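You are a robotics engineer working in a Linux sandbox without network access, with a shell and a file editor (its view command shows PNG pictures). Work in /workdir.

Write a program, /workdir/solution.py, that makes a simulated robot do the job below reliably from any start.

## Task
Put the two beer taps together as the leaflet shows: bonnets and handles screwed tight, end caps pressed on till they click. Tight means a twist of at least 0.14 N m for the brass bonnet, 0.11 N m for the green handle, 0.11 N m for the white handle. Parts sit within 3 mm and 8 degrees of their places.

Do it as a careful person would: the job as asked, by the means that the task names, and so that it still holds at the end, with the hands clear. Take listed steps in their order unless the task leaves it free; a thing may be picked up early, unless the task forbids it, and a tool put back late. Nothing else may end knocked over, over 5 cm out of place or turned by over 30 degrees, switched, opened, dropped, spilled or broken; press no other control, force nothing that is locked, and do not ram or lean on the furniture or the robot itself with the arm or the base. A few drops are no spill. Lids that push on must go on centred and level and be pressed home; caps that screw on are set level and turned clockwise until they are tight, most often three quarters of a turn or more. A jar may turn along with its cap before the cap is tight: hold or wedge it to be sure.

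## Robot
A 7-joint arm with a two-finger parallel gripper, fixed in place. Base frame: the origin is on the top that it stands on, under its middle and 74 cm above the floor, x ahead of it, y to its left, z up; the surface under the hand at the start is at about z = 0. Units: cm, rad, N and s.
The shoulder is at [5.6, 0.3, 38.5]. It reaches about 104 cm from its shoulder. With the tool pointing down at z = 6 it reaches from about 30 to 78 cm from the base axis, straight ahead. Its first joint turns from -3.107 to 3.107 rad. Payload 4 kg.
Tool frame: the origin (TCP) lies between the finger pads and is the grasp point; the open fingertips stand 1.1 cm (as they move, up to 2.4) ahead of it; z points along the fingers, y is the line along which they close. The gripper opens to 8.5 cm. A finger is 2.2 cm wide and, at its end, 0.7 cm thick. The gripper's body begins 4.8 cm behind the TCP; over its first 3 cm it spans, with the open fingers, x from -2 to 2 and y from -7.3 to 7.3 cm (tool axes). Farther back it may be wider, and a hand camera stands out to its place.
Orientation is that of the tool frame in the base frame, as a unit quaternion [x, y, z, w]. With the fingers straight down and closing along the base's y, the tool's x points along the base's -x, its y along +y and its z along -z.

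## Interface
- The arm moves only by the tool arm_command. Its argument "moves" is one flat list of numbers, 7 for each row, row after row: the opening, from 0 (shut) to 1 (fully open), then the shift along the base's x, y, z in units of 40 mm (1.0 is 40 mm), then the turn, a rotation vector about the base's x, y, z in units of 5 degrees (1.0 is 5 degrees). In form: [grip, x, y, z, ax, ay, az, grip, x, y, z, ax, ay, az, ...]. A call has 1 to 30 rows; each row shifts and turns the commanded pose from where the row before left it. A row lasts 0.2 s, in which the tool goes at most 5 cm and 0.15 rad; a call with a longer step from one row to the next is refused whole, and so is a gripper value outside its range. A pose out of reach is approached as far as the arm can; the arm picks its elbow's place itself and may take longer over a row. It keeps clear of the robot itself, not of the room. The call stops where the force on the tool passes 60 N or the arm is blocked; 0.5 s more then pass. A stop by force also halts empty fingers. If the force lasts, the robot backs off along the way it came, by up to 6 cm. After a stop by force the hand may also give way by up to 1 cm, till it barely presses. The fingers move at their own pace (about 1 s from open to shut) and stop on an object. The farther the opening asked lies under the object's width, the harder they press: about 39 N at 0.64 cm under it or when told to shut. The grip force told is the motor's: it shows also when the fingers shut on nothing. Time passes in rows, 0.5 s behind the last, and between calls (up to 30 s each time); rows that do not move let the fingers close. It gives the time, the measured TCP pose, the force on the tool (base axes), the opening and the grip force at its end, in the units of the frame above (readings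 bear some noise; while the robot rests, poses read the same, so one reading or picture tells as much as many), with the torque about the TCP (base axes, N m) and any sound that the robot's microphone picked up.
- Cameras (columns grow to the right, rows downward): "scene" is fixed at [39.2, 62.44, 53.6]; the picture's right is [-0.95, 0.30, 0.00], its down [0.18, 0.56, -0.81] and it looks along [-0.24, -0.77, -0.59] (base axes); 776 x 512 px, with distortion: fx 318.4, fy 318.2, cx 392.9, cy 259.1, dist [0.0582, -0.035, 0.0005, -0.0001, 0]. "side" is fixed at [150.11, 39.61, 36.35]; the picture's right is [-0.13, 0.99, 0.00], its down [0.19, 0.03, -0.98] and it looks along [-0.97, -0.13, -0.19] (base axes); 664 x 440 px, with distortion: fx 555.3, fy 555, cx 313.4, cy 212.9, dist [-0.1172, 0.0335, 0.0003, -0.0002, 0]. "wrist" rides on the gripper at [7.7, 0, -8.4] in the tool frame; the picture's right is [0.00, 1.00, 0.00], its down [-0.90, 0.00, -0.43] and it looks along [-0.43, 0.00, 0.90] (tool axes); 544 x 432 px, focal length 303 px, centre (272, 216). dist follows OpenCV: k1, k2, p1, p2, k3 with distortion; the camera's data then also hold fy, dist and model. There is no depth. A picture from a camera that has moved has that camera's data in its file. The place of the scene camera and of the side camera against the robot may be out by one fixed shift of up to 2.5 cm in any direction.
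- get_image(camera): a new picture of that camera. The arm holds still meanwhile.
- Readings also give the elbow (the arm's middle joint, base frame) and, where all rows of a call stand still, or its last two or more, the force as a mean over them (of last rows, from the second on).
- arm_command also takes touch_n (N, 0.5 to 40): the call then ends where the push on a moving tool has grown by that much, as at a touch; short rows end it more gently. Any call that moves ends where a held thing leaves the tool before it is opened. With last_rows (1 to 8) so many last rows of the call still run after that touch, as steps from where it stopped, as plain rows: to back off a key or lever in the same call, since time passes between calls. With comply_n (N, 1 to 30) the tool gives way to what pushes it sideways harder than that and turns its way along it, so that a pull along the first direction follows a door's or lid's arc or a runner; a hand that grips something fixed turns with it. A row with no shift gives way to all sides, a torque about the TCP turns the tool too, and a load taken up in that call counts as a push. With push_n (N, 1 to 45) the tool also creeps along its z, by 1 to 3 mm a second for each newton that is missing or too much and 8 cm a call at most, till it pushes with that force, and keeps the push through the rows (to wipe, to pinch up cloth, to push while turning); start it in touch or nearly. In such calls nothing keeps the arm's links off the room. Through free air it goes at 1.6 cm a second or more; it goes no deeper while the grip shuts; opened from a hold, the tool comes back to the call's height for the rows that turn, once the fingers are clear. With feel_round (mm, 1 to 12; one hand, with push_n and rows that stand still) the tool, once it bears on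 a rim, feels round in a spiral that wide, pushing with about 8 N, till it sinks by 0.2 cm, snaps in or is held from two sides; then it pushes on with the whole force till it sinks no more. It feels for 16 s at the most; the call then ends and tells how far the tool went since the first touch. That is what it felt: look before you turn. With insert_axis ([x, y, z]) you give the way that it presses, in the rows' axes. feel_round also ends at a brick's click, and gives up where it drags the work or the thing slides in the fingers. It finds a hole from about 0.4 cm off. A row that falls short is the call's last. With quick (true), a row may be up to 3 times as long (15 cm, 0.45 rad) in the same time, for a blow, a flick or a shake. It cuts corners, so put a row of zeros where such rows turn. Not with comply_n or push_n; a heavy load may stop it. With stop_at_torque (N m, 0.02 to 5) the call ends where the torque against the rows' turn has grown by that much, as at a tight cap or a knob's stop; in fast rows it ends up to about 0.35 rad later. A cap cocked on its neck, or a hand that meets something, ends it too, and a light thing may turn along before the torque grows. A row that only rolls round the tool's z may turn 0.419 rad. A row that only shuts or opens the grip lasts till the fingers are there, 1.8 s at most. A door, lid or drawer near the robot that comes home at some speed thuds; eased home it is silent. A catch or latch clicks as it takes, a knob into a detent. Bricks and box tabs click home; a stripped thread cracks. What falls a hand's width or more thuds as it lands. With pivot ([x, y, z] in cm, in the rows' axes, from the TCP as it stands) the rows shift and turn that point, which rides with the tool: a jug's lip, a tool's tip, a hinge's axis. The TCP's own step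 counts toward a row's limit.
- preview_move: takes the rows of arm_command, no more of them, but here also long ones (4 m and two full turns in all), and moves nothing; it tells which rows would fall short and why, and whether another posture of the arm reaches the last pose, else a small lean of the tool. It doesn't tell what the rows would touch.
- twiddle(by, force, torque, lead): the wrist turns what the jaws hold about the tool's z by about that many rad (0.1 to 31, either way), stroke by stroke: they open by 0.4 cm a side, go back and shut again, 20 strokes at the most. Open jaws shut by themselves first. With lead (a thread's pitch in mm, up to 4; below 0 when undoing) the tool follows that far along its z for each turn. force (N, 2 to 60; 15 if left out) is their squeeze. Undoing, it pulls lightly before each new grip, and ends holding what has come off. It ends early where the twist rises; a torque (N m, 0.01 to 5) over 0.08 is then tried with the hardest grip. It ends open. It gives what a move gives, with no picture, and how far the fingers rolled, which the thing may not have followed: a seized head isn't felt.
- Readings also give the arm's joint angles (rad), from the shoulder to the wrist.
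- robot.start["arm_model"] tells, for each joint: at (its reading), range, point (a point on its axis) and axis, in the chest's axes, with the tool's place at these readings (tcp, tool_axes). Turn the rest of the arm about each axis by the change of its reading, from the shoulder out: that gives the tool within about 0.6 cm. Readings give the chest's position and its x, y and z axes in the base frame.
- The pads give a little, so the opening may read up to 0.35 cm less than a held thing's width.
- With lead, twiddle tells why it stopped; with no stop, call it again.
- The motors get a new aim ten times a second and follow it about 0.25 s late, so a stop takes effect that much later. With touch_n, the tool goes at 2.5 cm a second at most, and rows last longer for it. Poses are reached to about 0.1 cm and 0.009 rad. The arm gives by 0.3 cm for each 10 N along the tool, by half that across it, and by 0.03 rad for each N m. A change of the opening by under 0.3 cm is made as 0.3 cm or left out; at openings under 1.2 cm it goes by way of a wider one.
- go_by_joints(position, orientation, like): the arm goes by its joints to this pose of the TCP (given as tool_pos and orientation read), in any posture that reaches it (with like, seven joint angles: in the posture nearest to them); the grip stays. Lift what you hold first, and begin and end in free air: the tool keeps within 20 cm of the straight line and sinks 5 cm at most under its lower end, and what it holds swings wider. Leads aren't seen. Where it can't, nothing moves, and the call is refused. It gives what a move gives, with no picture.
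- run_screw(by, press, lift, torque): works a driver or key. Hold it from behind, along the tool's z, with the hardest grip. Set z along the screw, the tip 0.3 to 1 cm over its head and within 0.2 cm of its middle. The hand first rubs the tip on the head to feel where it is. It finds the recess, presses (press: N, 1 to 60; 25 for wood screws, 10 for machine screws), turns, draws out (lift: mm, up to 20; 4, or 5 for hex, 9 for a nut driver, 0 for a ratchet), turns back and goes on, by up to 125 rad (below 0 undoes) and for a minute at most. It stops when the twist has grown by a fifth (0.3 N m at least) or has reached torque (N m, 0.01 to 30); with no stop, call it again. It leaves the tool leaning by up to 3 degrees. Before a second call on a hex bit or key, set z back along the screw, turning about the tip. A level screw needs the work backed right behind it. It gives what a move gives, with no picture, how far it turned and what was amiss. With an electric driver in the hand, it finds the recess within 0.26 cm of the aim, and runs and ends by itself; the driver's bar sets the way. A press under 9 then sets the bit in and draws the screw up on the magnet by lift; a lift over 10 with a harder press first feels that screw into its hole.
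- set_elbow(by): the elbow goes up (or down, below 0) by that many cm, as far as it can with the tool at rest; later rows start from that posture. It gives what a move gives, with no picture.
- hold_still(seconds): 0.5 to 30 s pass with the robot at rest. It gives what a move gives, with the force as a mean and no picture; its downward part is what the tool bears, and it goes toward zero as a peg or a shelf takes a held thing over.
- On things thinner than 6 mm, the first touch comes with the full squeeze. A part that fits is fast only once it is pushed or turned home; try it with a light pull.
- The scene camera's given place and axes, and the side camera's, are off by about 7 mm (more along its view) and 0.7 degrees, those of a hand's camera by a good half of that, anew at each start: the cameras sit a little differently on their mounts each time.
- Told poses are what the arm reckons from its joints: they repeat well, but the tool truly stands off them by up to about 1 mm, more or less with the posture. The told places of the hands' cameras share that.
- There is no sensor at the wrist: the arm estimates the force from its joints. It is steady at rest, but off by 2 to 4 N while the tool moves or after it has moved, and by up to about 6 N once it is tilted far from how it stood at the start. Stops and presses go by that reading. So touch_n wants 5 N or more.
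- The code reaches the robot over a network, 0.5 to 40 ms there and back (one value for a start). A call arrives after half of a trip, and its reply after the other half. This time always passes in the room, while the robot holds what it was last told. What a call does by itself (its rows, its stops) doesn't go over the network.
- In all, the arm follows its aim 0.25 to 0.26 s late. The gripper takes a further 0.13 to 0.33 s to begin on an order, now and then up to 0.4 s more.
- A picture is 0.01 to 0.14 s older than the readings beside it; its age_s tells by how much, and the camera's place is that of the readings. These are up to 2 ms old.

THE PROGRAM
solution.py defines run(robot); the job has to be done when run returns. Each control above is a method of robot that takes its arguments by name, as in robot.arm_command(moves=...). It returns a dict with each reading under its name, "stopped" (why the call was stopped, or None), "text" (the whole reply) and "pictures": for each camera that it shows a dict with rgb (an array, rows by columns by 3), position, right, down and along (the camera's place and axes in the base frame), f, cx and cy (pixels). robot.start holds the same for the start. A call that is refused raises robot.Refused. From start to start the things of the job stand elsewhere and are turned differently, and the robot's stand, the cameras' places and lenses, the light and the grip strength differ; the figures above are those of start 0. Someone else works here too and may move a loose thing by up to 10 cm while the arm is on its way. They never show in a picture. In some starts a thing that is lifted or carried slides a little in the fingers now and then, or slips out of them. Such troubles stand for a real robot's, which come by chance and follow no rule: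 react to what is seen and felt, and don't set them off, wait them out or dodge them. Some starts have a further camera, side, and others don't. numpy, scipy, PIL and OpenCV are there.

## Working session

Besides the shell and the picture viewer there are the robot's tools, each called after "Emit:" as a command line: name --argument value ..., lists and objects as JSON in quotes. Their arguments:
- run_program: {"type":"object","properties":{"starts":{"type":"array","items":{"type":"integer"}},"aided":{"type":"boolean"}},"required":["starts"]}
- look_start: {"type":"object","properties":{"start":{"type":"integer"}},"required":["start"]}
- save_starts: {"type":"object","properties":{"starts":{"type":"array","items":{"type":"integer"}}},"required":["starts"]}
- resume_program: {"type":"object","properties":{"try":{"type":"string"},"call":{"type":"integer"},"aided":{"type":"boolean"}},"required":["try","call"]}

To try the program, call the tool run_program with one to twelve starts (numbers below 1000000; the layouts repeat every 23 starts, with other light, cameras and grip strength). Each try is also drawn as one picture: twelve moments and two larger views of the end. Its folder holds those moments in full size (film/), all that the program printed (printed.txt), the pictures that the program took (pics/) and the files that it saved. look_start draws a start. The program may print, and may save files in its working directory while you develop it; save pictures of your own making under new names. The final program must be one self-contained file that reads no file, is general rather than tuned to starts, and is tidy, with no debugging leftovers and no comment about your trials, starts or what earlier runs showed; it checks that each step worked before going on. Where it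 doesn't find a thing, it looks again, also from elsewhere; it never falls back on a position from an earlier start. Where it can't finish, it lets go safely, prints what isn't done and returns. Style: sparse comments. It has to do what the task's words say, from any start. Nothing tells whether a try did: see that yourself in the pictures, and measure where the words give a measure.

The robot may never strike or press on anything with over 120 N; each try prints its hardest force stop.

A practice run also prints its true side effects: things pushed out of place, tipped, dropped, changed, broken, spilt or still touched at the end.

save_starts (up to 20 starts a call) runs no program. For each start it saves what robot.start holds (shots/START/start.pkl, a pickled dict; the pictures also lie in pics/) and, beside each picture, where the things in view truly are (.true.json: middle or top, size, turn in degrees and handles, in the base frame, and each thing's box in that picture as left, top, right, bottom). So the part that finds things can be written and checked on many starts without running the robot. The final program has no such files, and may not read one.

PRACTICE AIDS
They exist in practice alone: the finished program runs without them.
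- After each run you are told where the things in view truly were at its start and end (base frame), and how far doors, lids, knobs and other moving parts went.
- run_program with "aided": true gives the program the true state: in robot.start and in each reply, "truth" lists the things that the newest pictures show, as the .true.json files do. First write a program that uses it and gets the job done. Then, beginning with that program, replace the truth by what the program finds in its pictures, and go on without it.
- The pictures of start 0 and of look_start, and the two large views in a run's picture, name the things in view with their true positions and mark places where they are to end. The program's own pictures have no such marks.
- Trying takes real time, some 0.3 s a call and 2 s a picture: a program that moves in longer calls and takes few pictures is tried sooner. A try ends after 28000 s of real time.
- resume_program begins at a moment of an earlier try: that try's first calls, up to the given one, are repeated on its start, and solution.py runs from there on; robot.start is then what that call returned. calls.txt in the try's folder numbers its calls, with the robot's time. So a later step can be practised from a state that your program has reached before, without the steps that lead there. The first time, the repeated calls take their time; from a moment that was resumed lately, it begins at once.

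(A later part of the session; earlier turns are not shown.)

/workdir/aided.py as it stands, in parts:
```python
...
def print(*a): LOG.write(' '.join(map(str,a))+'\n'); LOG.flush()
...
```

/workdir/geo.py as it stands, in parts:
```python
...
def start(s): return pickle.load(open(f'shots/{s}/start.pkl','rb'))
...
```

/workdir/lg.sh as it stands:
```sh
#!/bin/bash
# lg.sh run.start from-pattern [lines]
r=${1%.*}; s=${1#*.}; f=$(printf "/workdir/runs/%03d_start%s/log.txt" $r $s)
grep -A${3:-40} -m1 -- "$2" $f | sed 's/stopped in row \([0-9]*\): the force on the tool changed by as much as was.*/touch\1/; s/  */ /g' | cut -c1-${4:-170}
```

```bash
cd /workdir; ./lg.sh 37.34 "== drip grid" 330 175 | grep -v "fit_plates\|in_place\|fit_wire" | head -230
```

```text
== drip grid call 42 t 68.0
 find_wire -> ([24.1 -6.99 2.17] rv[ 0.46 0.24 54.71] 0.71) cpu 2.2
 find_tray -> ([24.1 -6.99 2.17] rv[ 0.46 0.24 54.71] (view view)) TRUE [24.1, -6.9, 3.1] y55.0 t0 rel [-6.75 -1.3 16.01] j[ 0.4 -0. ]
 #49 arm {'touch_n': 10} [27.34 -9.3 6.14] F [0.5, 1.0, 1.1] gap 3.67 
 #50 arm {'touch_n': 10} [27.27 -9.38 5.54] F [-0.7, -0.2, 1.0] gap 3.67 
 #51 arm {'touch_n': 10} [27.28 -9.18 5.22] F [-0.5, -0.2, 1.1] gap 3.67 
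 grasp_tray -> None TRUE [24.1, -6.9, 3.1] y55.0 t0 rel [-3.24 -0.03 3.05] j[ 0.8 -0.1]
 #54 arm {'touch_n': 10} [52.96 2.34 7.65] F [0.0, 0.1, 0.6] gap 2.21 
 #55 arm {'touch_n': 10} [52.95 2.34 7.54] F [-0.3, 0.3, 0.4] gap 2.21 
 #56 arm {'touch_n': 6} [53.02 2.33 6.2 ] F [0.3, 1.0, 2.6] gap 2.21 touch7
 #57 arm {'touch_n': 5} [53.12 2.05 6.25] F [-1.7, 4.3, 2.6] gap 2.21 
 #59 arm {'touch_n': 5} [53.09 2.06 6.2 ] F [-0.8, 1.7, 2.4] gap 2.21 touch3
 set_tray_down -> None TRUE [51.0, 5.5, 4.1] y33.0 t1 rel [-3.35 -0.12 3.06] j[ 1. -0.1]
 find_wire -> ([50.92 5.31 3.08] rv[-1.2 1.89 33.16] 0.68) cpu 2.8
 find_tray -> ([50.92 5.31 3.08] rv[-1.2 1.89 33.16] (view view)) TRUE [50.9, 5.4, 4.1] y33.0 t2 rel [-6.56 -1.02 14.96] j[0.6 0.1]
 #68 arm {'touch_n': 10} [53.01 2.07 7.14] F [0.0, 0.9, 1.6] gap 3.77 
 #69 arm {'touch_n': 10} [53.09 2.06 6.56] F [0.6, 1.6, 1.7] gap 3.77 
 #70 arm {'touch_n': 10} [53.02 2.13 6.28] F [0.8, 1.4, 1.4] gap 3.77 
 grasp_tray -> None TRUE [50.9, 5.4, 4.1] y33.0 t2 rel [-3.22 0.01 3.09] j[ 1. -0.1]
 #73 arm {'touch_n': 10} [52.92 2.42 7.7 ] F [0.0, 1.1, 0.2] gap 2.21 
 #74 arm {'touch_n': 10} [52.89 2.24 7.44] F [-0.6, 0.2, 0.6] gap 2.21 
 #75 arm {'touch_n': 6} [52.9 2.31 6.25] F [-0.4, 1.4, 1.2] gap 2.21 touch7
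 #76 arm {'touch_n': 5} [53.1 2.14 6.26] F [-0.7, 1.8, 1.2] gap 2.21 touch12
 #78 arm {'touch_n': 5} [52.88 2.31 6.26] F [0.0, 0.8, 1.2] gap 2.21 touch3
 set_tray_down -> None TRUE [50.8, 5.6, 4.1] y33.0 t2 rel [-3.21 -0.02 3.08] j[ 1. -0.1]
 find_wire -> ([50.75 5.47 3.14] rv[-0.5 2.21 33.23] 0.71) cpu 2.2
 find_tray -> ([50.75 5.47 3.14] rv[-0.5 2.21 33.23] (view view)) TRUE [50.8, 5.6, 4.1] y33.0 t2 rel [-6.76 -1.03 15.03] j[0.6 0.1]
 #87 arm {'touch_n': 10} [52.85 2.23 7.25] F [0.3, 0.5, 1.2] gap 3.72 
 #88 arm {'touch_n': 10} [52.91 2.23 6.71] F [0.8, 0.6, 1.0] gap 3.72 
 #89 arm {'touch_n': 10} [52.87 2.23 6.32] F [-0.2, 0.8, 1.0] gap 3.72 
 grasp_tray -> None TRUE [50.8, 5.6, 4.1] y33.0 t2 rel [-3.26 -0.08 3.14] j[ 1. -0.1]
 #92 arm {'touch_n': 10} [52.98 2.26 7.74] F [0.3, 1.1, 1.5] gap 2.21 
 #93 arm {'touch_n': 10} [52.86 2.36 7.59] F [0.2, 0.1, 1.2] gap 2.21 
 #94 arm {'touch_n': 6} [52.97 2.33 6.34] F [1.3, 1.2, 2.6] gap 2.21 touch7
 #95 arm {'touch_n': 5} [53.15 2.04 6.32] F [-0.8, 3.7, 0.9] gap 2.21 
 #97 arm {'touch_n': 5} [53.05 2.08 6.32] F [1.1, 0.5, 0.7] gap 2.21 touch3
 set_tray_down -> None TRUE [51.0, 5.5, 4.3] y33.0 t4 rel [-3.33 -0.12 2.98] j[ 1. -0.1]
 find_wire -> ([50.86 5.45 3.08] rv[ 2.53 2.66 32.76] 0.69) cpu 2.3
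 find_tray -> ([50.86 5.45 3.08] rv[ 2.53 2.66 32.76] (view view)) TRUE [51.0, 5.5, 4.1] y33.0 t2 rel [-6.63 -1.21 14.97] j[0.6 0.1]
 #106 arm {'touch_n': 10} [53.01 2.15 7.18] F [-0.5, 0.3, 1.2] gap 3.67 
 #107 arm {'touch_n': 10} [53.02 2.07 6.63] F [0.0, 0.6, 0.7] gap 3.67 
 #108 arm {'touch_n': 10} [53.03 2.13 6.32] F [1.0, 0.5, 0.7] gap 3.67 
 grasp_tray -> None TRUE [51.0, 5.5, 4.1] y33.0 t2 rel [-3.25 -0.08 3.14] j[ 1. -0.1]
 #111 arm {'touch_n': 10} [52.95 2.33 7.74] F [0.8, 0.9, 0.5] gap 2.21 
 #112 arm {'touch_n': 10} [52.93 2.33 7.59] F [1.2, 0.3, 1.0] gap 2.21 
 #113 arm {'touch_n': 6} [52.88 2.36 6.35] F [0.8, 0.8, 2.0] gap 2.21 touch7
 #114 arm {'push_n': 8, 'feel_round': 4} [53.19 2.5 5.94] F [-2.7, 1.2, 9.5] gap 2.21 
 #115 arm {'touch_n': 5} [53.34 2.38 5.93] F [-1.5, 0.4, 5.3] gap 2.21 touch11
 #117 arm {'touch_n': 5} [53.25 2.48 5.94] F [-0.2, -0.5, 2.5] gap 2.21 touch2
 set_tray_down -> None TRUE [51.2, 5.8, 3.8] y33.0 t0 rel [-3.23 -0.03 3.06] j[ 1. -0.1]
 find_wire -> ([51.25 5.64 2.93] rv[ 3.24 1.11 32.76] 0.67) cpu 2.7
 find_tray -> ([51.25 5.64 2.93] rv[ 3.24 1.11 32.76] (view view)) TRUE [51.2, 5.8, 3.8] y33.0 t0 rel [-7.09 -1.33 15.31] j[0.6 0.2]
 #126 arm {'touch_n': 10} [53.32 2.23 6.9 ] F [0.6, 0.4, 1.3] gap 3.67 
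 #127 arm {'touch_n': 10} [53.39 2.2 6.31] F [1.7, 0.5, 1.4] gap 3.67 
 #128 arm {'touch_n': 10} [53.4 2.19 5.97] F [1.6, 0.1, 1.9] gap 3.67 
 grasp_tray -> None TRUE [51.2, 5.8, 3.8] y33.0 t0 rel [-3.54 -0.06 3.17] j[ 1. -0.]
 #130 arm {'touch_n': 6} [53.11 2.28 5.97] F [1.1, 0.2, 1.7] gap 2.21 
 find_wire -> ([50.88 5.84 2.88] rv[-0.79 0.43 32.77] 0.72) cpu 2.3
 find_tray -> ([50.88 5.84 2.88] rv[-0.79 0.43 32.77] (view view)) TRUE [50.9, 5.9, 3.8] y33.0 t0 rel [-7.05 -1.01 15.36] j[0.6 0.1]
fit_tray -> None TRUE [50.9, 5.9, 3.8] y33.0 t0 rel [-7.05 -1.01 15.36] j[0.6 0.1]
 sweep -> (view view view view view view) TRUE [50.9, 5.9, 3.8] y33.0 t0 rel [-32.9 26.05 24.19] j[ 0.6 -0.2]
remember_table -> None TRUE [50.9, 5.9, 3.8] y33.0 t0 rel [-32.9 26.05 24.19] j[ 0.6 -0.2]
feel_stems -> None [-4.98 -0.46 5. -0.41] TRUE [50.9, 5.9, 3.8] y33.0 t0 rel [ 4.66 5.03 18.25] j[0.6 0.3]
== first seal call 176 t 279.2
 best_grasp -> ([67.61 17.8 8.37] (196.11 0)) TRUE [67.5, 18.1, 1.4] y45.0 t0 rel [ 3.37 -15.52 20.73] j[0.6 0.3]
 fit_shape -> ([67.59 17.99 1. ] 1.79) cpu 0.0
 #181 arm {'touch_n': 10} [67.88 17.86 4.26] F [-0.4, 0.8, -0.6] gap 3.17 
 #182 arm {'touch_n': 10} [67.92 17.86 3.69] F [0.0, 1.1, 0.0] gap 3.17 
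 #183 arm {'touch_n': 10} [67.59 18. 3.47] F [0.0, 0.5, 0.6] gap 3.17 
 take -> None TRUE [67.5, 18.1, 1.4] y45.0 t0 rel [-0.03 -0.12 2.06] j[ 1.2 -0. ]
 pick -> True TRUE [67.5, 18.1, 1.4] y45.0 t0 rel [-0.03 -0.12 2.06] j[ 1.2 -0. ]
 fetch -> None TRUE [67.5, 18.1, 1.4] y45.0 t0 rel [-0.03 -0.12 2.06] j[ 1.2 -0. ]
 carry -> None TRUE [43.8, 7.4, 24.9] y62.0 t0 rel [-0.02 -0.03 2.11] j[ 0.4 -0.1]
 fit_shape -> ([43.76 7.36 24.35] 1.82) cpu 0.0
 look_at_held -> view hold [-0.08 0. 2.66] foot 24.35 TRUE [43.8, 7.4, 24.9] y62.0 t0 rel [-0.02 -0.03 2.11] j[ 0.4 -0.1]
 #188 arm {'touch_n': 10} [44.07 7.05 26.34] F [0.2, 0.3, 0.9] gap 1.75 
 #189 arm {'touch_n': 10} [44.28 7.16 25.94] F [0.3, 0.4, 1.0] gap 1.75 
 #190 arm {'touch_n': 6} [44.16 7.09 24.86] F [0.5, -0.5, 0.9] gap 1.75 touch7
 feel_foot -> None hold [-0.08 -0. 2.46] foot 23.90 TRUE [43.9, 7.4, 24.3] y62.0 t0 rel [-0.05 0. 2.06] j[ 0.4 -0.1]
 fit_shape -> ([44.01 7.48 23.9 ] 1.67) cpu 0.0
 look_at_held -> view hold [ 0.09 -0. 2.46] foot 23.90 TRUE [43.9, 7.4, 24.3] y62.0 t0 rel [-0.05 0. 2.06] j[ 0.4 -0.1]
 #193 arm {'touch_n': 10} [43.73 7.24 25.66] F [0.5, 0.4, 1.5] gap 1.75 
 #194 arm {'touch_n': 10} [43.88 7.37 25.39] F [0.4, 1.0, 1.7] gap 1.75 
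 #195 arm {'touch_n': 7} [43.88 7.37 23.79] F [-0.4, 1.2, -3.8] gap 1.75 touch8
 thread -> None hold [ 0.09 -0. 2.46] foot 21.33 TRUE [43.8, 7.4, 21.7] y62.0 t0 rel [-0.06 -0.06 2.09] j[ 0.4 -0.1]
 work_down -> None TRUE [43.9, 7.4, 18.1] y87.0 t0 rel [-0.03 0.01 2.09] j[ 0.5 -0.2]
 drive -> True hold [ 0.09 -0. 2.46] foot 17.73 TRUE [43.9, 7.4, 18.1] y87.0 t0 rel [-0.03 0.01 2.09] j[ 0.5 -0.2]
 #202 arm {'touch_n': 16} [43.69 7.36 20.89] F [-0.4, 0.9, 0.6] gap 0.91 touch17
 feel_top -> 18.49 TRUE [42.6, 7.1, 18.1] y84.0 t0 rel [-1.11 -0.3 4.75] j[ 0.4 -0.1]
assemble -> None TRUE [42.6, 7.1, 18.1] y84.0 t0 rel [-1.11 -0.3 4.75] j[ 0.4 -0.1]
== second seal call 204 t 319.6
 best_grasp -> ([71.16 21.32 8.37] (198.12 0)) TRUE [42.6, 7.1, 18.1] y84.0 t0 rel [-1.11 -0.3 4.75] j[ 0.4 -0.1]
 fit_shape -> ([71.08 21.51 1. ] 2.04) cpu 0.0
 #209 arm {'touch_n': 10} [70.85 21.49 4.27] F [1.1, 1.2, 2.1] gap 3.19 
 #210 arm {'touch_n': 10} [70.88 21.5 3.7 ] F [1.1, 2.0, 0.6] gap 3.19 
 #211 arm {'touch_n': 10} [71.07 21.53 3.36] F [1.0, 0.7, 0.4] gap 3.19 
 take -> None TRUE [71.1, 21.6, 1.4] y45.0 t0 rel [ 0.03 -0.06 1.97] j[ 1.3 -0. ]
 pick -> True TRUE [71.1, 21.6, 1.4] y45.0 t0 rel [ 0.03 -0.06 1.97] j[ 1.3 -0. ]
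 fetch -> None TRUE [71.1, 21.6, 1.4] y45.0 t0 rel [ 0.03 -0.06 1.97] j[ 1.3 -0. ]
 carry -> None TRUE [52.2, 12.8, 24.9] y60.0 t0 rel [-0. 0.02 1.98] j[ 0.5 -0.1]
 fit_shape -> ([52.16 12.78 24.3 ] 1.82) cpu 0.0
 look_at_held -> view hold [-0.05 0. 2.58] foot 24.30 TRUE [52.2, 12.8, 24.9] y60.0 t0 rel [-0. 0.02 1.98] j[ 0.5 -0.1]
 #216 arm {'touch_n': 10} [52.52 12.43 26.22] F [-1.5, 1.1, 1.0] gap 1.75 
 #217 arm {'touch_n': 10} [52.44 12.53 25.76] F [-1.4, 0.6, 1.0] gap 1.75 
 #218 arm {'touch_n': 6} [52.58 12.55 23.9 ] F [0.9, 0.9, 0.9] gap 1.75 
 feel_foot -> None hold [-0.05 0. 2.58] foot 23.82 TRUE [52.3, 13.0, 24.4] y60.0 t0 rel [-0.03 -0.08 2. ] j[ 0.5 -0.1]
 fit_shape -> ([52.32 12.92 23.82] 1.86) cpu 0.0
 look_at_held -> view hold [-0.06 0. 2.58] foot 23.82 TRUE [52.3, 13.0, 24.4] y60.0 t0 rel [-0.03 -0.08 2. ] j[ 0.5 -0.1]
 #221 arm {'touch_n': 10} [52.34 12.89 25.71] F [-0.7, 1.1, 0.2] gap 1.75 
 #222 arm {'touch_n': 10} [52.25 12.82 25.37] F [0.3, 1.3, 1.2] gap 1.75 
 #223 arm {'touch_n': 7} [52.34 12.9 20.07] F [-0.4, 0.7, 0.8] gap 1.75 touch20
 thread -> None hold [-0.06 0. 2.58] foot 17.49 TRUE [52.3, 12.9, 18.1] y60.0 t1 rel [-0.05 -0.02 1.97] j[ 0.6 -0.1]
 work_down -> None TRUE [52.3, 12.9, 18.1] y60.0 t1 rel [-0.05 -0.02 1.97] j[ 0.6 -0.1]
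 drive -> True hold [-0.06 0. 2.58] foot 17.49 TRUE [52.3, 12.9, 18.1] y60.0 t1 rel [-0.05 -0.02 1.97] j[ 0.6 -0.1]
 #225 arm {} [52.32 12.91 20.06] F [-0.5, 0.3, 0.8] gap 2.95 HEARD thud 
 #228 arm {'touch_n': 16} [52.22 12.77 20.07] F [-1.6, 0.7, 6.9] gap 1.15 
 feel_top -> 17.67 TRUE [42.6, 7.1, 18.1] y84.0 t0 rel [-11.22 -0.4 3.56] j[ 0.6 -0.1]
 find_shape -> ([71.04 21.14 1.81] [0.67 0.74 0.02] -0.18) cpu 5.3
 inspect -> None TRUE [56.5, 23.0, 0.9] y12.0 t90 rel [-13.09 -6.2 9.13] j[ 0.8 -0.2]
 sweep -> (view view view view view view) TRUE [56.5, 23.0, 0.9] y12.0 t90 rel [-18.55 17.06 31.19] j[ 0.7 -0.5]
 !! search Trouble the tower or the parts board has moved TRUE [56.5, 23.0, 0.9] y12.0 t90 rel [-18.55 17.06 31.19] j[ 0.7 -0.5]
 !! fetch Trouble the tower or the parts board has moved TRUE [56.5, 23.0, 0.9] y12.0 t90 rel [-18.55 17.06 31.19] j[ 0.7 -0.5]
!! assemble Trouble the tower or the parts board has moved TRUE [56.5, 23.0, 0.9] y12.0 t90 rel [-18.55 17.06 31.19] j[ 0.7 -0.5]
 #270 arm {'touch_n': 15} [52.4 42.05 35.99] F [1.3, 1.9, 2.0] gap 8.52 
let_go -> None TRUE [56.5, 23.0, 0.9] y12.0 t90 rel [-18.55 17.07 31.23] j[ 0.7 -0.5]
 find_plate -> (P(46.74 10.14 30.0) 0.77) cpu 0.7
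 find_plate -> (P(65.56 30.15 45.0) 0.79) cpu 0.7
 find_plate -> (P(28.85 -10.17 54.0) 0.73) cpu 0.7
 find_plates -> ((view view view) {P(46.74 10.14 30.0) P(65.56 30.15 45.0) P(28.85 -10.17 54.0)}) TRUE [42.6, 7.1, 18.1] y84.0 t0 rel [-28.89 11.91 16.01] j[ 0.6 -0.3]
survey -> None (P(46.68 9.97 29.8) P(65.81 30.21 44.9) P(28.89 -10.49 54.7) [-0.09 -0.1 0.17 0.04 -0.66 -0.38 -0. ]) TRUE [42.6, 7.1, 18.1] y84.0 t0 rel [ 3.51 4.21 14.24] j[0
== second seal call 287 t 438.7
 best_grasp -> ([71.09 21.36 8.37] (198.16 0)) TRUE [42.6, 7.1, 18.1] y84.0 t0 rel [ 3.51 4.21 14.24] j[0.4 0.2]
 fit_shape -> ([71.41 21.41 1. ] 0.39) cpu 0.0
 pick -> False TRUE [56.5, 23.0, 0.9] y12.0 t90 rel [-13.58 -6.31 7.34] j[ 1.3 -0.3]
 find_shape -> ([70.74 21.25 1.71] [0.71 0.71 0.02] -0.20) cpu 5.7
 inspect -> None TRUE [56.5, 23.0, 0.9] y12.0 t90 rel [-13.29 -6.36 9.04] j[ 0.8 -0.2]
 sweep -> (view view view view view view) TRUE [56.5, 23.0, 0.9] y12.0 t90 rel [-18.66 16.69 31.15] j[ 0.7 -0.4]
 new_things -> ([56.33 22.93 0. ] [32.83 15.18 0. ] [40.58 5.68 1.2 ] [48.33 13.43 1.2 ]) cpu 0.6
 #338 elbow [0.449, 0.808, -0.162, 1.103, 0.253, 1.354, 0.834]
 find_shape -> ([56.38 23.29 0.68] [ 0.22 -0.97 0.04] 0.67) cpu 5.6
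 has_colour -> True cpu 0.0
 inspect -> ([56.38 23.29 0.68] [ 0.22 -0.97 0.04]) TRUE [56.5, 23.0, 0.9] y12.0 t90 rel [ 0.21 -0.29 14.01] j[0.9 0.2]
 search -> ([56.38 23.29 0.68] [ 0.22 -0.97 0.04]) TRUE [56.5, 23.0, 0.9] y12.0 t90 rel [ 0.21 -0.29 14.01] j[0.9 0.2]
 best_grasp -> ([57.38 18.92 6.28] (282.86 -45 35.00)) TRUE [56.5, 23.0, 0.9] y12.0 t90 rel [ 0.21 -0.29 14.01] j[0.9 0.2]
 #351 elbow [-0.152, 0.831, -0.194, 1.379, -0.661, 1.232, 2.121]
 #353 arm {'touch_n': 10} [56.73 21.76 3.51] F [1.5, -0.9, 2.7] gap 3.17 
 #354 arm {'touch_n': 10} [56.77 21.74 3.03] F [0.9, -0.7, 5.2] gap 3.17 
 #355 arm {'touch_n': 10} [56.79 21.65 2.65] F [-0.2, -0.8, 5.6] gap 3.17 
 take -> None TRUE [56.5, 23.1, 0.9] y13.0 t90 rel [-0.2 0.01 2.29] j[ 1.3 -0.2]
 #360 elbow [-0.496, 0.562, 0.382, 1.805, -0.506, 1.403, -0.295]
 #362 arm {'touch_n': 6} [ 35.67 -12.84 3.59] F [1.1, 0.3, 3.8] gap 1.37 touch12
 set_aside -> None TRUE [35.5, -11.3, 1.4] y-100.0 t180 rel [ 0.29 -0.03 8.19] j[1. 0.3]
 turn_over -> None TRUE [35.5, -11.3, 1.4] y-100.0 t180 rel [ 0.29 -0.03 8.19] j[1. 0.3]
 #381 elbow [-0.148, 0.171, 0.525, 2.227, -0.372, 0.764, -1.531]
 find_shape -> ([ 35.47 -11.36 0.87] [0. 0. 1.] 0.92) cpu 5.1
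 has_colour -> True cpu 0.0
 inspect -> ([ 35.47 -11.36 0.87] [0. 0. 1.]) TRUE [35.5, -11.3, 1.4] y-100.0 t180 rel [ 0.23 0.32 14.61] j[0.5 0.3]
 best_grasp -> ([ 35.47 -11.36 8.37] (158.91 0)) TRUE [35.5, -11.3, 1.4] y-100.0 t180 rel [ 0.23 0.32 14.61] j[0.5 0.3]
 fit_shape -> ([ 35.48 -11.36 0.87] 1.83) cpu 0.0
 #390 arm {'touch_n': 10} [ 35.38 -11.32 4.4 ] F [0.1, 0.4, 0.2] gap 3.19 
 #391 arm {'touch_n': 10} [ 35.41 -11.32 3.85] F [0.2, 0.7, 0.4] gap 3.19 
 #392 arm {'touch_n': 10} [ 35.48 -11.39 3.57] F [0.4, 0.7, -0.1] gap 3.19 
 take -> None TRUE [35.5, -11.4, 1.4] y-99.0 t180 rel [0.06 0.01 2.18] j[ 0.9 -0. ]
 pick -> True TRUE [35.5, -11.4, 1.4] y-99.0 t180 rel [0.06 0.01 2.18] j[ 0.9 -0. ]
 fetch -> None TRUE [35.5, -11.4, 1.4] y-99.0 t180 rel [0.06 0.01 2.18] j[ 0.9 -0. ]
 carry -> None TRUE [51.2, 12.2, 25.1] y-47.0 t180 rel [ 0.07 -0.02 2.19] j[ 0.5 -0.1]
 fit_shape -> ([51.06 12.2 24.49] 1.16) cpu 0.0
 look_at_held -> view hold [-0.06 -0. 2.8 ] foot 24.49 TRUE [51.2, 12.2, 25.1] y-47.0 t180 rel [ 0.07 -0.02 2.19] j[ 0.5 -0.1]
 #397 arm {'touch_n': 10} [51.37 11.78 26.48] F [-0.2, 0.9, 0.1] gap 1.37 
 #398 arm {'touch_n': 10} [51.51 11.79 26.12] F [0.1, 1.0, -0.4] gap 1.37 
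 #399 arm {'touch_n': 6} [51.53 11.77 24.94] F [1.2, 0.5, 0.1] gap 1.37 touch8
 feel_foot -> None hold [-0.06 -0. 2.54] foot 23.87 TRUE [51.3, 12.2, 24.3] y-46.0 t179 rel [-0. -0.03 2.11] j[ 0.5 -0.1]
 fit_shape -> ([51.49 12.09 23.87] 1.14) cpu 0.0
 look_at_held -> view hold [ 0.11 -0. 2.54] foot 23.87 TRUE [51.3, 12.2, 24.3] y-46.0 t179 rel [-0. -0.03 2.11] j[ 0.5 -0.1]
 #402 arm {'touch_n': 10} [51.15 12.01 25.75] F [0.3, 0.3, 0.7] gap 1.37 
 #403 arm {'touch_n': 10} [51.11 12.12 25.43] F [0.6, 0.7, 0.6] gap 1.37 
 #404 arm {'touch_n': 7} [51.17 12.12 24.95] F [0.7, -1.0, 1.1] gap 1.37 touch4
 #405 arm {'push_n': 10, 'feel_round': 3} [51.31 12. 24.36] F [-0.5, 0.1, 1.4] gap 1.73 stopped in row 6: it sank and bears again, or is held from two sides; 
 thread -> None hold [ 0.11 -0. 2.54] foot 21.82 TRUE [51.3, 12.1, 22.3] y-44.0 t180 rel [ 0.07 -0.07 2.06] j[ 0.6 -0.1]
 work_down -> None TRUE [51.3, 12.1, 18.1] y-69.0 t179 rel [ 0.05 -0.08 2.09] j[0.6 0. ]
 drive -> True hold [ 0.11 -0. 2.54] foot 17.65 TRUE [51.3, 12.1, 18.1] y-69.0 t179 rel [ 0.05 -0.08 2.09] j[0.6 0. ]
 #413 arm {'touch_n': 16} [51.12 12.14 23.25] F [0.3, 0.1, 0.6] gap 1.25 touch11
 feel_top -> 20.85 TRUE [51.3, 12.1, 18.1] y-69.0 t179 rel [0.12 0.2 7.16] j[ 0.5 -0.1]
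 #416 arm {'touch_n': 10} [51.09 12.18 22.97] F [-0.6, -0.2, 0.2] gap 3.24 
 #417 arm {'touch_n': 10} [51.21 12.12 22.49] F [0.0, 0.8, 0.6] gap 3.24 
 !! regrip Slipped the fingers missed it TRUE [51.3, 12.1, 18.1] y-69.0 t179 rel [0.07 0.02 4.39] j[ 0.6 -0.1]
 #423 arm {'touch_n': 16} [51.15 12.08 20.87] F [0.4, 1.7, 1.5] gap 1.25 touch17
 feel_top -> 18.47 TRUE [51.3, 12.1, 18.1] y-69.0 t180 rel [0.04 0.04 4.76] j[ 0.6 -0.1]
 #426 arm {'touch_n': 10} [51.22 12.12 20.62] F [-0.1, 0.1, -0.1] gap 3.17 
 #427 arm {'touch_n': 10} [51.22 12.14 20.15] F [0.0, -0.3, 0.4] gap 3.17 
 regrip -> None TRUE [51.3, 12.1, 18.1] y-69.0 t180 rel [ 0.05 -0.07 2.06] j[ 0.6 -0.1]
 work_down -> None TRUE [51.3, 12.1, 18.1] y-69.0 t180 rel [ 0.05 -0.07 2.06] j[ 0.6 -0.1]
 drive -> True hold [0. 0. 2.47] foot 17.69 TRUE [51.3, 12.1, 18.1] y-69.0 t180 rel [ 0.05 -0.07 2.06] j[ 0.6 -0.1]
 #433 arm {'touch_n': 16} [51.16 12.02 20.88] F [-1.3, 1.6, 1.7] gap 1.15 touch17
 feel_top -> 18.48 TRUE [51.3, 12.1, 18.1] y-69.0 t180 rel [ 0.05 -0.01 4.7 ] j[ 0.6 -0.1]
assemble -> None TRUE [51.3, 12.1, 18.1] y-69.0 t180 rel [ 0.05 -0.01 4.7 ] j[ 0.6 -0.1]
== first friction ring call 435 t 690.6
 best_grasp -> ([74.32 24.77 8.43] (199.93 -4)) TRUE [74.6, 25.1, 1.4] y45.0 t0 rel [26.71 0.18 21.44] j[ 0.6 -0.1]
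 fit_shape -> ([74.65 25.07 1. ] 1.71) cpu 0.0
 #440 arm {'touch_n': 10} [74.62 25.06 4.41] F [-0.4, 1.6, 0.6] gap 3.17 
 #441 arm {'touch_n': 10} [74.64 25.07 3.83] F [-0.3, 2.4, 0.4] gap 3.17 
 #442 arm {'touch_n': 10} [74.56 24.95 3.53] F [-0.1, 1.6, 0.3] gap 3.17 
 take -> None TRUE [74.6, 25.1, 1.4] y45.0 t0 rel [-0.06 -0.13 2.12] j[ 1.4 -0. ]
 pick -> True TRUE [74.6, 25.1, 1.4] y45.0 t0 rel [-0.06 -0.13 2.12] j[ 1.4 -0. ]
 fetch -> None TRUE [74.6, 25.1, 1.4] y45.0 t0 rel [-0.06 -0.13 2.12] j[ 1.4 -0. ]
 carry -> None TRUE [42.5, 7.2, 24.9] y55.0 t0 rel [-0.06 -0.06 2.17] j[ 0.3 -0.1]
 fit_shape -> ([42.58 7.18 24.54] 1.49) cpu 0.0
 look_at_held -> view hold [-0.02 0. 2.54] foot 24.54 TRUE [42.5, 7.2, 24.9] y55.0 t0 rel [-0.06 -0.06 2.17] j[ 0.3 -0.1]
 #447 arm {'touch_n': 10} [42.61 6.74 26.16] F [0.3, 1.1, 1.2] gap 1.75 
 #448 arm {'touch_n': 10} [42.7 6.66 25.71] F [0.5, 1.0, 0.7] gap 1.75 
 #449 arm {'touch_n': 6} [42.74 6.67 24.93] F [-0.2, -0.5, 1.2] gap 1.75 touch6
 feel_foot -> None hold [-0.02 0. 2.53] foot 23.89 TRUE [42.5, 7.1, 24.3] y56.0 t0 rel [-0.06 -0.02 2.12] j[ 0.3 -0.1]
 fit_shape -> ([42.61 7.12 23.89] 1.41) cpu 0.0
 look_at_held -> view hold [0.02 0. 2.54] foot 23.89 TRUE [42.5, 7.1, 24.3] y56.0 t0 rel [-0.06 -0.02 2.12] j[ 0.3 -0.1]
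 #452 arm {'touch_n': 10} [42.36 7.01 25.7 ] F [0.2, 1.2, 0.9] gap 1.75 
 #453 arm {'touch_n': 10} [42.54 7.01 25.4 ] F [0.1, 0.9, 0.7] gap 1.75 
 #454 arm {'touch_n': 7} [42.42 6.98 23.63] F [0.3, 1.6, 0.3] gap 1.75 touch9
 thread -> None hold [0.02 0. 2.54] foot 21.10 TRUE [42.5, 7.0, 21.5] y56.0 t0 rel [-0.06 0.02 2.13] j[ 0.4 -0.1]
 #455 arm {'push_n': 10, 'feel_round': 2} [42.42 7.03 21. ] F [-0.1, -1.3, 8.6] gap 1.75 
 drive -> True hold [0.02 0. 2.54] foot 18.47 TRUE [42.5, 7.1, 18.9] y56.0 t0 rel [-0.06 -0.03 2.1 ] j[ 0.4 -0.1]
 #459 arm {'touch_n': 16} [42.43 7.18 21.68] F [1.4, -0.6, 1.2] gap 1.15 touch14
 feel_top -> 19.28 TRUE [42.5, 7.1, 18.9] y56.0 t0 rel [0.04 0.18 4.73] j[ 0.4 -0.1]
assemble -> None TRUE [42.5, 7.1, 18.9] y56.0 t0 rel [0.04 0.18 4.73] j[ 0.4 -0.1]
== second friction ring call 461 t 741.3
 best_grasp -> ([77.19 28.02 8.46] (201.49 -13)) TRUE [42.5, 7.1, 18.9] y56.0 t0 rel [0.04 0.18 4.73] j[ 0.4 -0.1]
 fit_shape -> ([78.13 28.59 1. ] 2.03) cpu 0.0
 #466 arm {'touch_n': 10} [77.9 28.63 4.61] F [-0.2, 1.7, 1.1] gap 3.17 
 #467 arm {'touch_n': 10} [77.85 28.59 4.01] F [0.9, 1.9, 0.5] gap 3.17 
 #468 arm {'touch_n': 10} [78. 28.54 3.68] F [0.3, 0.7, 1.9] gap 3.17 
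 take -> None TRUE [78.1, 28.7, 1.4] y45.0 t0 rel [-0.39 -0.02 2.34] j[ 1.4 -0. ]
```

```bash
cd /workdir; for s in 23 32; do grep "feel_top ->\|drive ->\|touch_n': 16" runs/037_start$s/log.txt | sed 's/  */ /g; s/stopped in row \([0-9]*\).*/touch\1/; s/hold.*foot//' | cut -c1-110; done; sed -n '197,206p' runs/037_start34/calls.txt; grep -h "touch_n': 16" runs/037_start*/log.txt | awk '{for(i=1;i<=NF;i++) if($i=="gap") print $(i+1)}' | sort -n | uniq -c | tr '\n' ';'
```

```text
 drive -> True  17.70 TRUE [46.0, 9.0, 18.1] y47.0 t0 rel [-0.08 0.07 2.1 ] j[ 0.5 -0.1]
 #142 arm {'touch_n': 16} [45.9 9.05 20.91] F [-0.5, 0.0, 2.0] gap 1.22 touch17
 feel_top -> 18.51 TRUE [46.0, 9.0, 18.1] y47.0 t0 rel [0.06 0.11 4.81] j[ 0.5 -0.3]
 drive -> True  17.68 TRUE [53.4, 15.8, 18.1] y44.0 t0 rel [-0.17 0.06 2.06] j[ 0.7 -0.1]
 #171 arm {'touch_n': 16} [53.37 15.78 20.93] F [-0.5, -0.3, 2.0] gap 1.15 touch17
 feel_top -> 18.53 TRUE [53.4, 15.8, 18.1] y44.0 t0 rel [-0. -0.02 4.79] j[ 0.6 -0.2]
 drive -> True  18.49 TRUE [46.1, 9.1, 18.9] y69.0 t0 rel [-0.04 0.02 2.12] j[ 0.5 -0.2]
 #197 arm {'touch_n': 16} [45.9 9.2 21.72] F [1.5, -1.4, 5.4] gap 1.15 touch14
 feel_top -> 19.32 TRUE [46.0, 9.1, 18.9] y69.0 t0 rel [-0.05 0.17 4.82] j[ 0.5 -0.2]
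 drive -> True  18.51 TRUE [53.4, 15.7, 18.9] y67.0 t0 rel [-0.39 0.05 2.2 ] j[ 0.6 -0.3]
 #223 arm {'touch_n': 16} [53.42 15.85 21.71] F [-1.2, -0.3, 3.1] gap 1.15 touch15
 feel_top -> 19.31 TRUE [53.4, 15.8, 18.9] y67.0 t0 rel [-0.08 0. 4.8 ] j[ 0.6 -0.2]
 drive -> True  17.01 TRUE [46.0, 9.0, 18.4] y78.0 t0 rel [0.13 0.03 1.82] j[0.5 0.5]
 #251 arm {'touch_n': 16} [45.99 9.09 22.18] F [0.0, -0.8, 2.1] gap 1.15 touch18
 feel_top -> 19.78 TRUE [46.0, 9.0, 18.4] y78.0 t0 rel [-0.08 0.07 5.78] j[ 0.4 -0.1]
 drive -> True  16.97 TRUE [53.4, 15.8, 18.4] y44.0 t0 rel [-0.02 0.01 1.7 ] j[0.7 0.4]
 #278 arm {'touch_n': 16} [53.44 15.77 22.17] F [-0.4, -0.5, 3.3] gap 1.19 touch18
 feel_top -> 19.77 TRUE [53.4, 15.8, 18.4] y44.0 t0 rel [ 0.01 -0.01 5.78] j[ 0.6 -0.1]
 drive -> True  19.75 TRUE [46.0, 9.1, 20.5] y66.0 t0 rel [0.03 0.02 1.71] j[ 0.5 -0.1]
 #303 arm {'touch_n': 16} [46.04 9.08 23.58] F [-0.7, -1.3, 2.6] gap 1.15 touch11
 feel_top -> 21.18 TRUE [46.1, 9.0, 20.5] y66.0 t0 rel [-0.02 0.08 5.06] j[ 0.4 -0.2]
 drive -> True  19.74 TRUE [53.3, 15.8, 20.5] y65.0 t0 rel [-0.04 -0.03 1.66] j[ 0.6 -0.1]
 #329 arm {'touch_n': 16} [53.33 15.79 23.57] F [0.2, -0.6, 3.0] gap 1.15 touch11
 feel_top -> 21.17 TRUE [53.3, 15.8, 20.5] y65.0 t0 rel [-0.11 -0.05 5.04] j[ 0.6 -0.2]
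 drive -> True  21.25 TRUE [46.0, 9.0, 25.3] y55.0 t0 rel [-0.04 0.06 3.18] j[0.4 0.7]
 #356 arm {'touch_n': 16} [46. 9.15 31.12] F [-0.8, -1.0, 4.0] gap 1.22 touch10
 feel_top -> 28.72 TRUE [46.0, 9.0, 25.3] y55.0 t0 rel [-0.11 0.05 7.82] j[0.3 0.2]
 drive -> True  21.21 TRUE [53.6, 15.8, 25.3] y55.0 t0 rel [ 0.14 -0.01 3.01] j[0.6 0.5]
 #384 arm {'touch_n': 16} [53.39 15.85 31.13] F [-0.4, -0.5, 3.7] gap 1.22 touch10
 feel_top -> 28.73 TRUE [53.6, 15.8, 25.3] y55.0 t0 rel [0.2 0.22 7.78] j[ 0.5 -0.1]
 drive -> True  28.80 TRUE [46.3, 9.0, 29.7] y64.0 t2 rel [-0.04 -0.02 1.45] j[ 0.3 -0.1]
 #411 arm {'touch_n': 16} [46.11 9.07 33.05] F [0.5, -0.7, 3.0] gap 0.0 touch5
 feel_top -> 30.54 TRUE [46.3, 9.0, 29.6] y64.0 t0 rel [0.15 0.32 3.98] j[ 0.3 -0.1]
 drive -> True  28.79 TRUE [53.6, 15.8, 29.7] y62.0 t1 rel [-0.14 0.07 1.61] j[ 0.4 -0.1]
 #439 arm {'touch_n': 16} [53.39 15.76 33.04] F [0.8, 0.2, 2.3] gap 0.22 HEARD snap touch6
 feel_top -> 30.65 TRUE [53.6, 15.8, 29.6] y62.0 t0 rel [0.22 0.11 5.44] j[ 0.5 -0.1]
 drive -> True  17.67 TRUE [48.5, 4.0, 18.1] y116.0 t0 rel [ 0.08 -0.03 2.02] j[ 0.6 -0.5]
 #133 arm {'touch_n': 16} [48.37 3.94 20.94] F [-1.7, 1.7, 2.2] gap 1.15 touch17
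 feel_top -> 18.54 TRUE [48.5, 4.0, 18.1] y116.0 t0 rel [0.09 0.11 4.83] j[ 0.5 -0.4]
 drive -> True  17.70 TRUE [54.0, 12.3, 18.1] y59.0 t0 rel [-0.1 -0.02 2.04] j[ 0.7 -0.2]
 #162 arm {'touch_n': 16} [53.95 12.19 20.92] F [-0.9, 0.0, 2.1] gap 1.15 touch17
 feel_top -> 18.52 TRUE [54.0, 12.3, 18.1] y59.0 t0 rel [0.1 0.11 4.86] j[ 0.7 -0.4]
 drive -> True  18.50 TRUE [48.5, 4.0, 18.9] y82.0 t0 rel [-0.21 -0.02 2.09] j[ 0.5 -0.4]
 #187 arm {'touch_n': 16} [48.48 4.01 21.73] F [-1.0, 1.3, 0.5] gap 1.15 touch15
 feel_top -> 19.33 TRUE [48.5, 4.0, 18.9] y82.0 t0 rel [0.03 0.01 4.76] j[ 0.5 -0.4]
 drive -> True  18.52 TRUE [53.9, 12.4, 18.9] y80.0 t0 rel [-0.3 -0.08 2.23] j[ 0.6 -0.4]
 #212 arm {'touch_n': 16} [54.05 12.34 21.72] F [-1.3, 0.4, 0.9] gap 1.15 touch15
 feel_top -> 19.32 TRUE [53.9, 12.4, 18.9] y80.0 t0 rel [-0.02 -0.08 4.83] j[ 0.6 -0.2]
 drive -> True  17.11 TRUE [48.4, 4.0, 18.4] y93.0 t0 rel [0.09 0.06 1.77] j[0.6 0.7]
 #240 arm {'touch_n': 16} [48.44 4.04 22.2 ] F [-1.6, 1.5, 1.2] gap 1.15 touch18
 feel_top -> 19.80 TRUE [48.4, 4.0, 18.4] y93.0 t0 rel [-0.05 -0.01 5.78] j[ 0.5 -0.1]
 drive -> True  17.07 TRUE [54.0, 12.3, 18.4] y57.0 t0 rel [0.02 0.05 1.89] j[0.7 0.3]
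 #268 arm {'touch_n': 16} [54.02 12.3 22.21] F [-2.6, -0.3, 1.2] gap 1.2 touch18
 feel_top -> 19.81 TRUE [54.0, 12.3, 18.4] y57.0 t0 rel [-0.07 -0.06 5.73] j[ 0.6 -0.2]
 drive -> True  19.73 TRUE [48.4, 4.0, 20.5] y81.0 t0 rel [-0.03 -0.03 1.67] j[ 0.5 -0.2]
 #294 arm {'touch_n': 16} [48.57 4.02 23.6 ] F [-1.1, 0.2, 0.7] gap 1.2 touch11
 feel_top -> 21.20 TRUE [48.4, 4.0, 20.5] y81.0 t0 rel [-0.09 -0.11 5.03] j[ 0.5 -0.2]
 drive -> True  19.76 TRUE [54.0, 12.3, 20.5] y79.0 t0 rel [0. 0. 1.69] j[ 0.6 -0.2]
 #319 arm {'touch_n': 16} [53.98 12.29 23.6 ] F [-1.4, 1.0, 1.8] gap 1.2 touch11
 feel_top -> 21.20 TRUE [54.0, 12.3, 20.5] y79.0 t0 rel [0.02 0.02 5.06] j[ 0.6 -0.2]
 drive -> True  21.25 TRUE [48.5, 4.0, 25.3] y69.0 t0 rel [-0.05 -0.03 3.06] j[0.5 0.9]
 #346 arm {'touch_n': 16} [48.47 3.94 31.14] F [-0.3, 1.8, 1.2] gap 1.25 touch10
 feel_top -> 28.74 TRUE [48.5, 4.0, 25.3] y69.0 t0 rel [0.06 0.05 7.82] j[0.3 0.2]
 drive -> True  21.34 TRUE [54.0, 12.3, 25.3] y69.0 t0 rel [0.1 0.03 3.16] j[0.6 0.4]
 #373 arm {'touch_n': 16} [54. 12.41 31.13] F [-1.0, 0.6, 2.0] gap 1.25 touch10
 feel_top -> 28.73 TRUE [54.0, 12.3, 25.3] y69.0 t0 rel [-0.06 0.09 7.77] j[ 0.5 -0.1]
 drive -> True  28.82 TRUE [48.5, 4.0, 29.7] y77.0 t0 rel [ 0.03 -0.05 1.53] j[ 0.4 -0.1]
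 #399 arm {'touch_n': 16} [48.53 4.08 33.07] F [-0.4, 0.5, 0.6] gap 0.12 HEARD snap touch5
 feel_top -> 30.68 TRUE [48.5, 4.0, 29.6] y77.0 t0 rel [-0.02 0.14 5.44] j[ 0.3 -0.1]
 drive -> True  28.79 TRUE [54.1, 12.3, 29.7] y76.0 t0 rel [-0.08 -0.01 1.6 ] j[ 0.5 -0.1]
 #425 arm {'touch_n': 16} [54.04 12.36 33.09] F [-0.4, 2.2, -0.5] gap 0.0 touch5
 feel_top -> 30.57 TRUE [54.0, 12.3, 29.6] y77.0 t0 rel [-0.04 0.04 3.67] j[ 0.5 -0.1]
197 307.0 s arm_command
198 308.9 s arm_command
199 310.6 s arm_command
200 311.9 s arm_command
201 313.1 s arm_command
202 317.1 s arm_command
203 318.3 s arm_command
204 319.6 s arm_command
205 320.6 s arm_command
206 322.9 s arm_command
     18 0.0;      1 0.12;      2 0.19;      1 0.22;      1 0.38;      1 0.76;      1 0.91;      1 0.96;      1 1.12;     34 1.15;      7 1.16;      4 1.17;     12 1.19;     33 1.2;      8 1.22;      7 1.23;      5 1.24;     11 1.25;
```

```bash
cd /workdir; cp solution.py keep_037.py; cat > solution.py <<'E'
def show(r):
    print(r['clock'], r['tool_pos'], r['finger_gap'], r['contact_force'], r.get('heard'), r['stopped'], [(t['name'][:8], t['centre'], t['yaw'], t['tilt']) for t in r.get('truth', []) if t['name'] in ('tap tower',) or (t['name']=='rubber seal' and t['centre'][2]>10)])
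def run(robot):
    show(robot.start); print(robot.start['text'])
    show(robot.arm_command(moves=[1.2/8.5,0,0,0.5,0,0,0]))
    show(robot.arm_command(moves=[3.18/8.5,0,0,0,0,0,0]))
E
```

```text
(no output)
```

Emit:
resume_program --try "037_start34" --call 202 --aided true

```text
start 34: the program ran to its end; ended at 320 s after 2 calls; force stops 0; side effects: none; picture: runs/038_start34/film.png
truly, at the start (base frame, cm): tap tower middle [47.8, 10.6, 11.2], turned 33.0 degrees; drip pan middle [34.3, -14.1, 2.1], turned 55.0 degrees; drip grid middle [24.1, -6.9, 3.1], turned 55.0 degrees; rubber seal middle [67.5, 18.1, 1.4], turned 45.0 degrees; friction ring middle [74.6, 25.1, 1.4], turned 45.0 degrees; steel collar middle [63.6, 21.9, 1.7], turned 45.0 degrees; rubber seal middle [71.1, 21.6, 1.4], turned 45.0 degrees; friction ring middle [78.1, 28.7, 1.4], turned 45.0 degrees; steel collar middle [67.2, 25.5, 1.7], turned 45.0 degrees; brass bonnet middle [60.8, 28.3, 2.4], turned 45.0 degrees; green handle middle [62.9, 40.3, 5.1], turned 45.0 degrees; orange end cap middle [70.7, 29.0, 1.9], turned 45.0 degrees; brass bonnet middle [67.9, 35.4, 2.4], turned 45.0 degrees; white handle middle [55.8, 33.3, 5.1], turned 45.0 degrees; blue end cap middle [74.2, 32.6, 1.9], turned 45.0 degrees; tap parts board middle [65.7, 30.4, 1.1], turned 45.0 degrees
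truly, at the end (base frame, cm): tap tower middle [46.7, 10.1, 11.2], turned 30.0 degrees; drip pan middle [49.6, 5.1, 2.3], turned 30.0 degrees; drip grid middle [49.5, 5.2, 3.8], turned 30.0 degrees; rubber seal middle [42.6, 7.1, 18.1], turned 84.0 degrees; friction ring middle [74.6, 25.1, 1.4], turned 45.0 degrees; steel collar middle [63.6, 21.9, 1.7], turned 45.0 degrees; rubber seal middle [71.1, 21.6, 1.4], turned 45.0 degrees; friction ring middle [78.1, 28.7, 1.4], turned 45.0 degrees; steel collar middle [67.2, 25.5, 1.7], turned 45.0 degrees; brass bonnet middle [60.8, 28.3, 2.4], turned 45.0 degrees; green handle middle [62.9, 40.3, 5.1], turned 45.0 degrees; orange end cap middle [70.7, 29.0, 1.9], turned 45.0 degrees; brass bonnet middle [67.9, 35.4, 2.4], turned 45.0 degrees; white handle middle [55.8, 33.3, 5.1], turned 45.0 degrees; blue end cap middle [74.2, 32.6, 1.9], turned 45.0 degrees; drip tray board middle [29.0, -10.3, 1.1], turned 55.0 degrees
317.1 [43.71, 7.36, 20.86] 0.91 [-0.4, 0.9, 0.6] None stopped in row 17: the force on the tool changed by as much as was asked; the commanded pose now lies on the row's line, as far along as the tool got [('tap towe', [47.8, 10.6, 11.2], 33.0, 0), ('rubber s', [43.9, 7.4, 18.1], 87.0, 0)]
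clock: 317.1
tool_pos: [43.71, 7.36, 20.86]
orientation: [0.96, 0.281, 0.005, -0.001]
contact_force: [-0.4, 0.9, 0.6]
moment: [-0.1, -0.15, -0.02]
finger_gap: 0.91
grasp_force: 2.0
joint angles: [0.105, 0.457, -0.112, 2.009, 0.077, 0.668, 0.304]
elbow: [24.49, 1.42, 76.3]
joints allow a turn about the tool's z of: [4.538, -3.84]
chest position: [0.02, -0.01, 38.48]
chest axes: [[1.0, 0.0, 0.0], [0.0, 1.0, 0.0], [0.0, 0.0, 1.0]]
stopped in row 17: the force on the tool changed by as much as was asked; the commanded pose now lies on the row's line, as far along as the tool got
318.3 [43.63, 7.52, 22.82] 1.2 [-1.6, 3.2, -0.8] None None [('tap towe', [46.7, 10.1, 11.2], 30.0, 0), ('rubber s', [42.6, 7.1, 18.1], 84.0, 0)]
319.6 [43.6, 7.34, 22.81] 3.19 [-0.6, 0.6, 0.2] None None [('tap towe', [46.7, 10.1, 11.2], 30.0, 0), ('rubber s', [42.6, 7.1, 18.1], 84.0, 0)]
```

```bash
cd /workdir; cp keep_037.py solution.py; grep -h -A1 "look_at_held -> view" runs/037_start34/log.txt | grep fit_plates | sed 's/\[.*\]//'; grep "^survey\|^ *survey" runs/037_start34/log.txt | cut -c1-100; echo; for s in 23 24 25 28; do grep "survey ->" runs/037_start$s/log.txt | cut -c1-40;  grep -h -A1 "look_at_held -> view" runs/037_start$s/log.txt | grep fit_plates | sed 's/\[.*\]//; s/ *fit_plates -> //; s/cpu.*//' | tr '\n' ' '; echo; done; echo; grep -h -B1 "feel_foot ->" runs/037_start*/log.txt runs/028_start*/log.txt runs/027_start*/log.txt| grep "#" | grep -vc stopped
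```

```text
      fit_plates -> ({P(47.45 10.63 33.9)}  {17})  cpu 0.0
      fit_plates -> ({P(47.76 10.55 30.4)}  {25})  cpu 0.0
      fit_plates -> ({P(46.68 9.82 29.4)}  {36})  cpu 0.0
      fit_plates -> ({P(46.41 9.99 30.6)}  {25})  cpu 0.0
      fit_plates -> ({P(46.65 9.90 29.1)}  {30})  cpu 0.0
      fit_plates -> ({P(46.61 9.95 29.9)}  {21})  cpu 0.0
      fit_plates -> ({P(46.72 9.90 29.7)}  {40})  cpu 0.0
      fit_plates -> ({P(46.48 9.96 30.3)}  {24})  cpu 0.0
      fit_plates -> ({P(46.79 9.87 29.4)}  {34})  cpu 0.0
      fit_plates -> ({P(46.70 9.96 29.3)}  {19})  cpu 0.0
      fit_plates -> ({P(46.80 9.85 29.6)}  {39})  cpu 0.0
      fit_plates -> ({P(46.72 9.88 29.2)}  {34})  cpu 0.0
      fit_plates -> ({P(46.69 9.82 29.2)}  {40})  cpu 0.0
survey -> None (P(47.81 10.48 32.8) P(65.90 30.18 44.7) P(28.87 -10.44 54.6) [-0.09 -0.1   0.17  0.0
survey -> None (P(46.68 9.97 29.8) P(65.81 30.21 44.9) P(28.89 -10.49 54.7) [-0.09 -0.1   0.17  0.04

survey -> None (P(49.34 12.80 42.5) P(65
({P(49.33 13.01 42.5)}  {29})   ({P(49.37 12.88 42.4)}  {51})   ({P(49.34 13.00 42.5)}  {32})   ({P(49.34 12.88 42.4)}  {48})   ({P(49.33 13.00 42.5)}  {30})   ({P(49.35 12.86 42.5)}  {51})   ({P(49.32 12.97 42.6)}  {29})   ({P(49.38 12.86 42.5)}  {51})   ({P(49.33 12.94 42.5)}  {33})   ({P(49.34 12.82 42.5)}  {51})   ({P(49.55 12.94 43.4)}  {36})   ({P(49.58 12.85 43.4)}  {47})   
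survey -> None (P(51.88 10.35 41.9) P(65
({P(51.86 10.53 41.9)}  {29})   ({P(51.92 10.35 41.8)}  {52})   ({P(51.92 10.52 41.8)}  {31})   ({P(51.96 10.38 41.9)}  {49})   ({P(51.90 10.54 41.8)}  {29})   ({P(51.91 10.39 41.8)}  {51})   ({P(51.88 10.51 41.8)}  {31})   ({P(51.94 10.36 41.9)}  {52})   ({P(51.86 10.50 42.0)}  {32})   ({P(52.01 10.31 41.8)}  {53})   ({P(51.92 10.49 41.7)}  {36})   ({P(51.96 10.34 41.8)}  {49})   
survey -> None (P(49.07 12.64 46.3) P(65
({P(49.13 12.88 46.1)}  {29})   ({P(49.20 12.57 46.2)}  {41})   ({P(49.19 12.85 46.1)}  {31})   ({P(49.32 12.64 46.2)}  {41})   ({P(49.17 12.87 46.0)}  {29})   ({P(49.24 12.63 46.2)}  {48})   ({P(49.15 12.88 46.1)}  {29})   ({P(49.24 12.62 46.3)}  {46})   ({P(49.10 12.82 46.2)}  {32})   ({P(49.24 12.72 46.3)}  {53})   ({P(49.13 12.93 46.1)}  {34})   ({P(49.28 12.68 46.3)}  {47})   
survey -> None (P(48.43 10.52 52.0) P(65
({P(48.44 10.76 52.1)}  {30})   ({P(48.45 10.56 52.0)}  {51})   ({P(48.43 10.72 52.0)}  {33})   ({P(48.50 10.59 52.0)}  {48})   ({P(48.42 10.72 52.0)}  {30})   ({P(48.46 10.58 52.0)}  {50})   ({P(48.42 10.72 52.0)}  {33})   ({P(48.48 10.59 51.9)}  {51})   ({P(48.44 10.72 52.1)}  {31})   ({P(48.45 10.53 52.0)}  {54})   ({P(48.43 10.73 51.9)}  {34})   ({P(48.47 10.58 52.0)}  {46})   

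1
```

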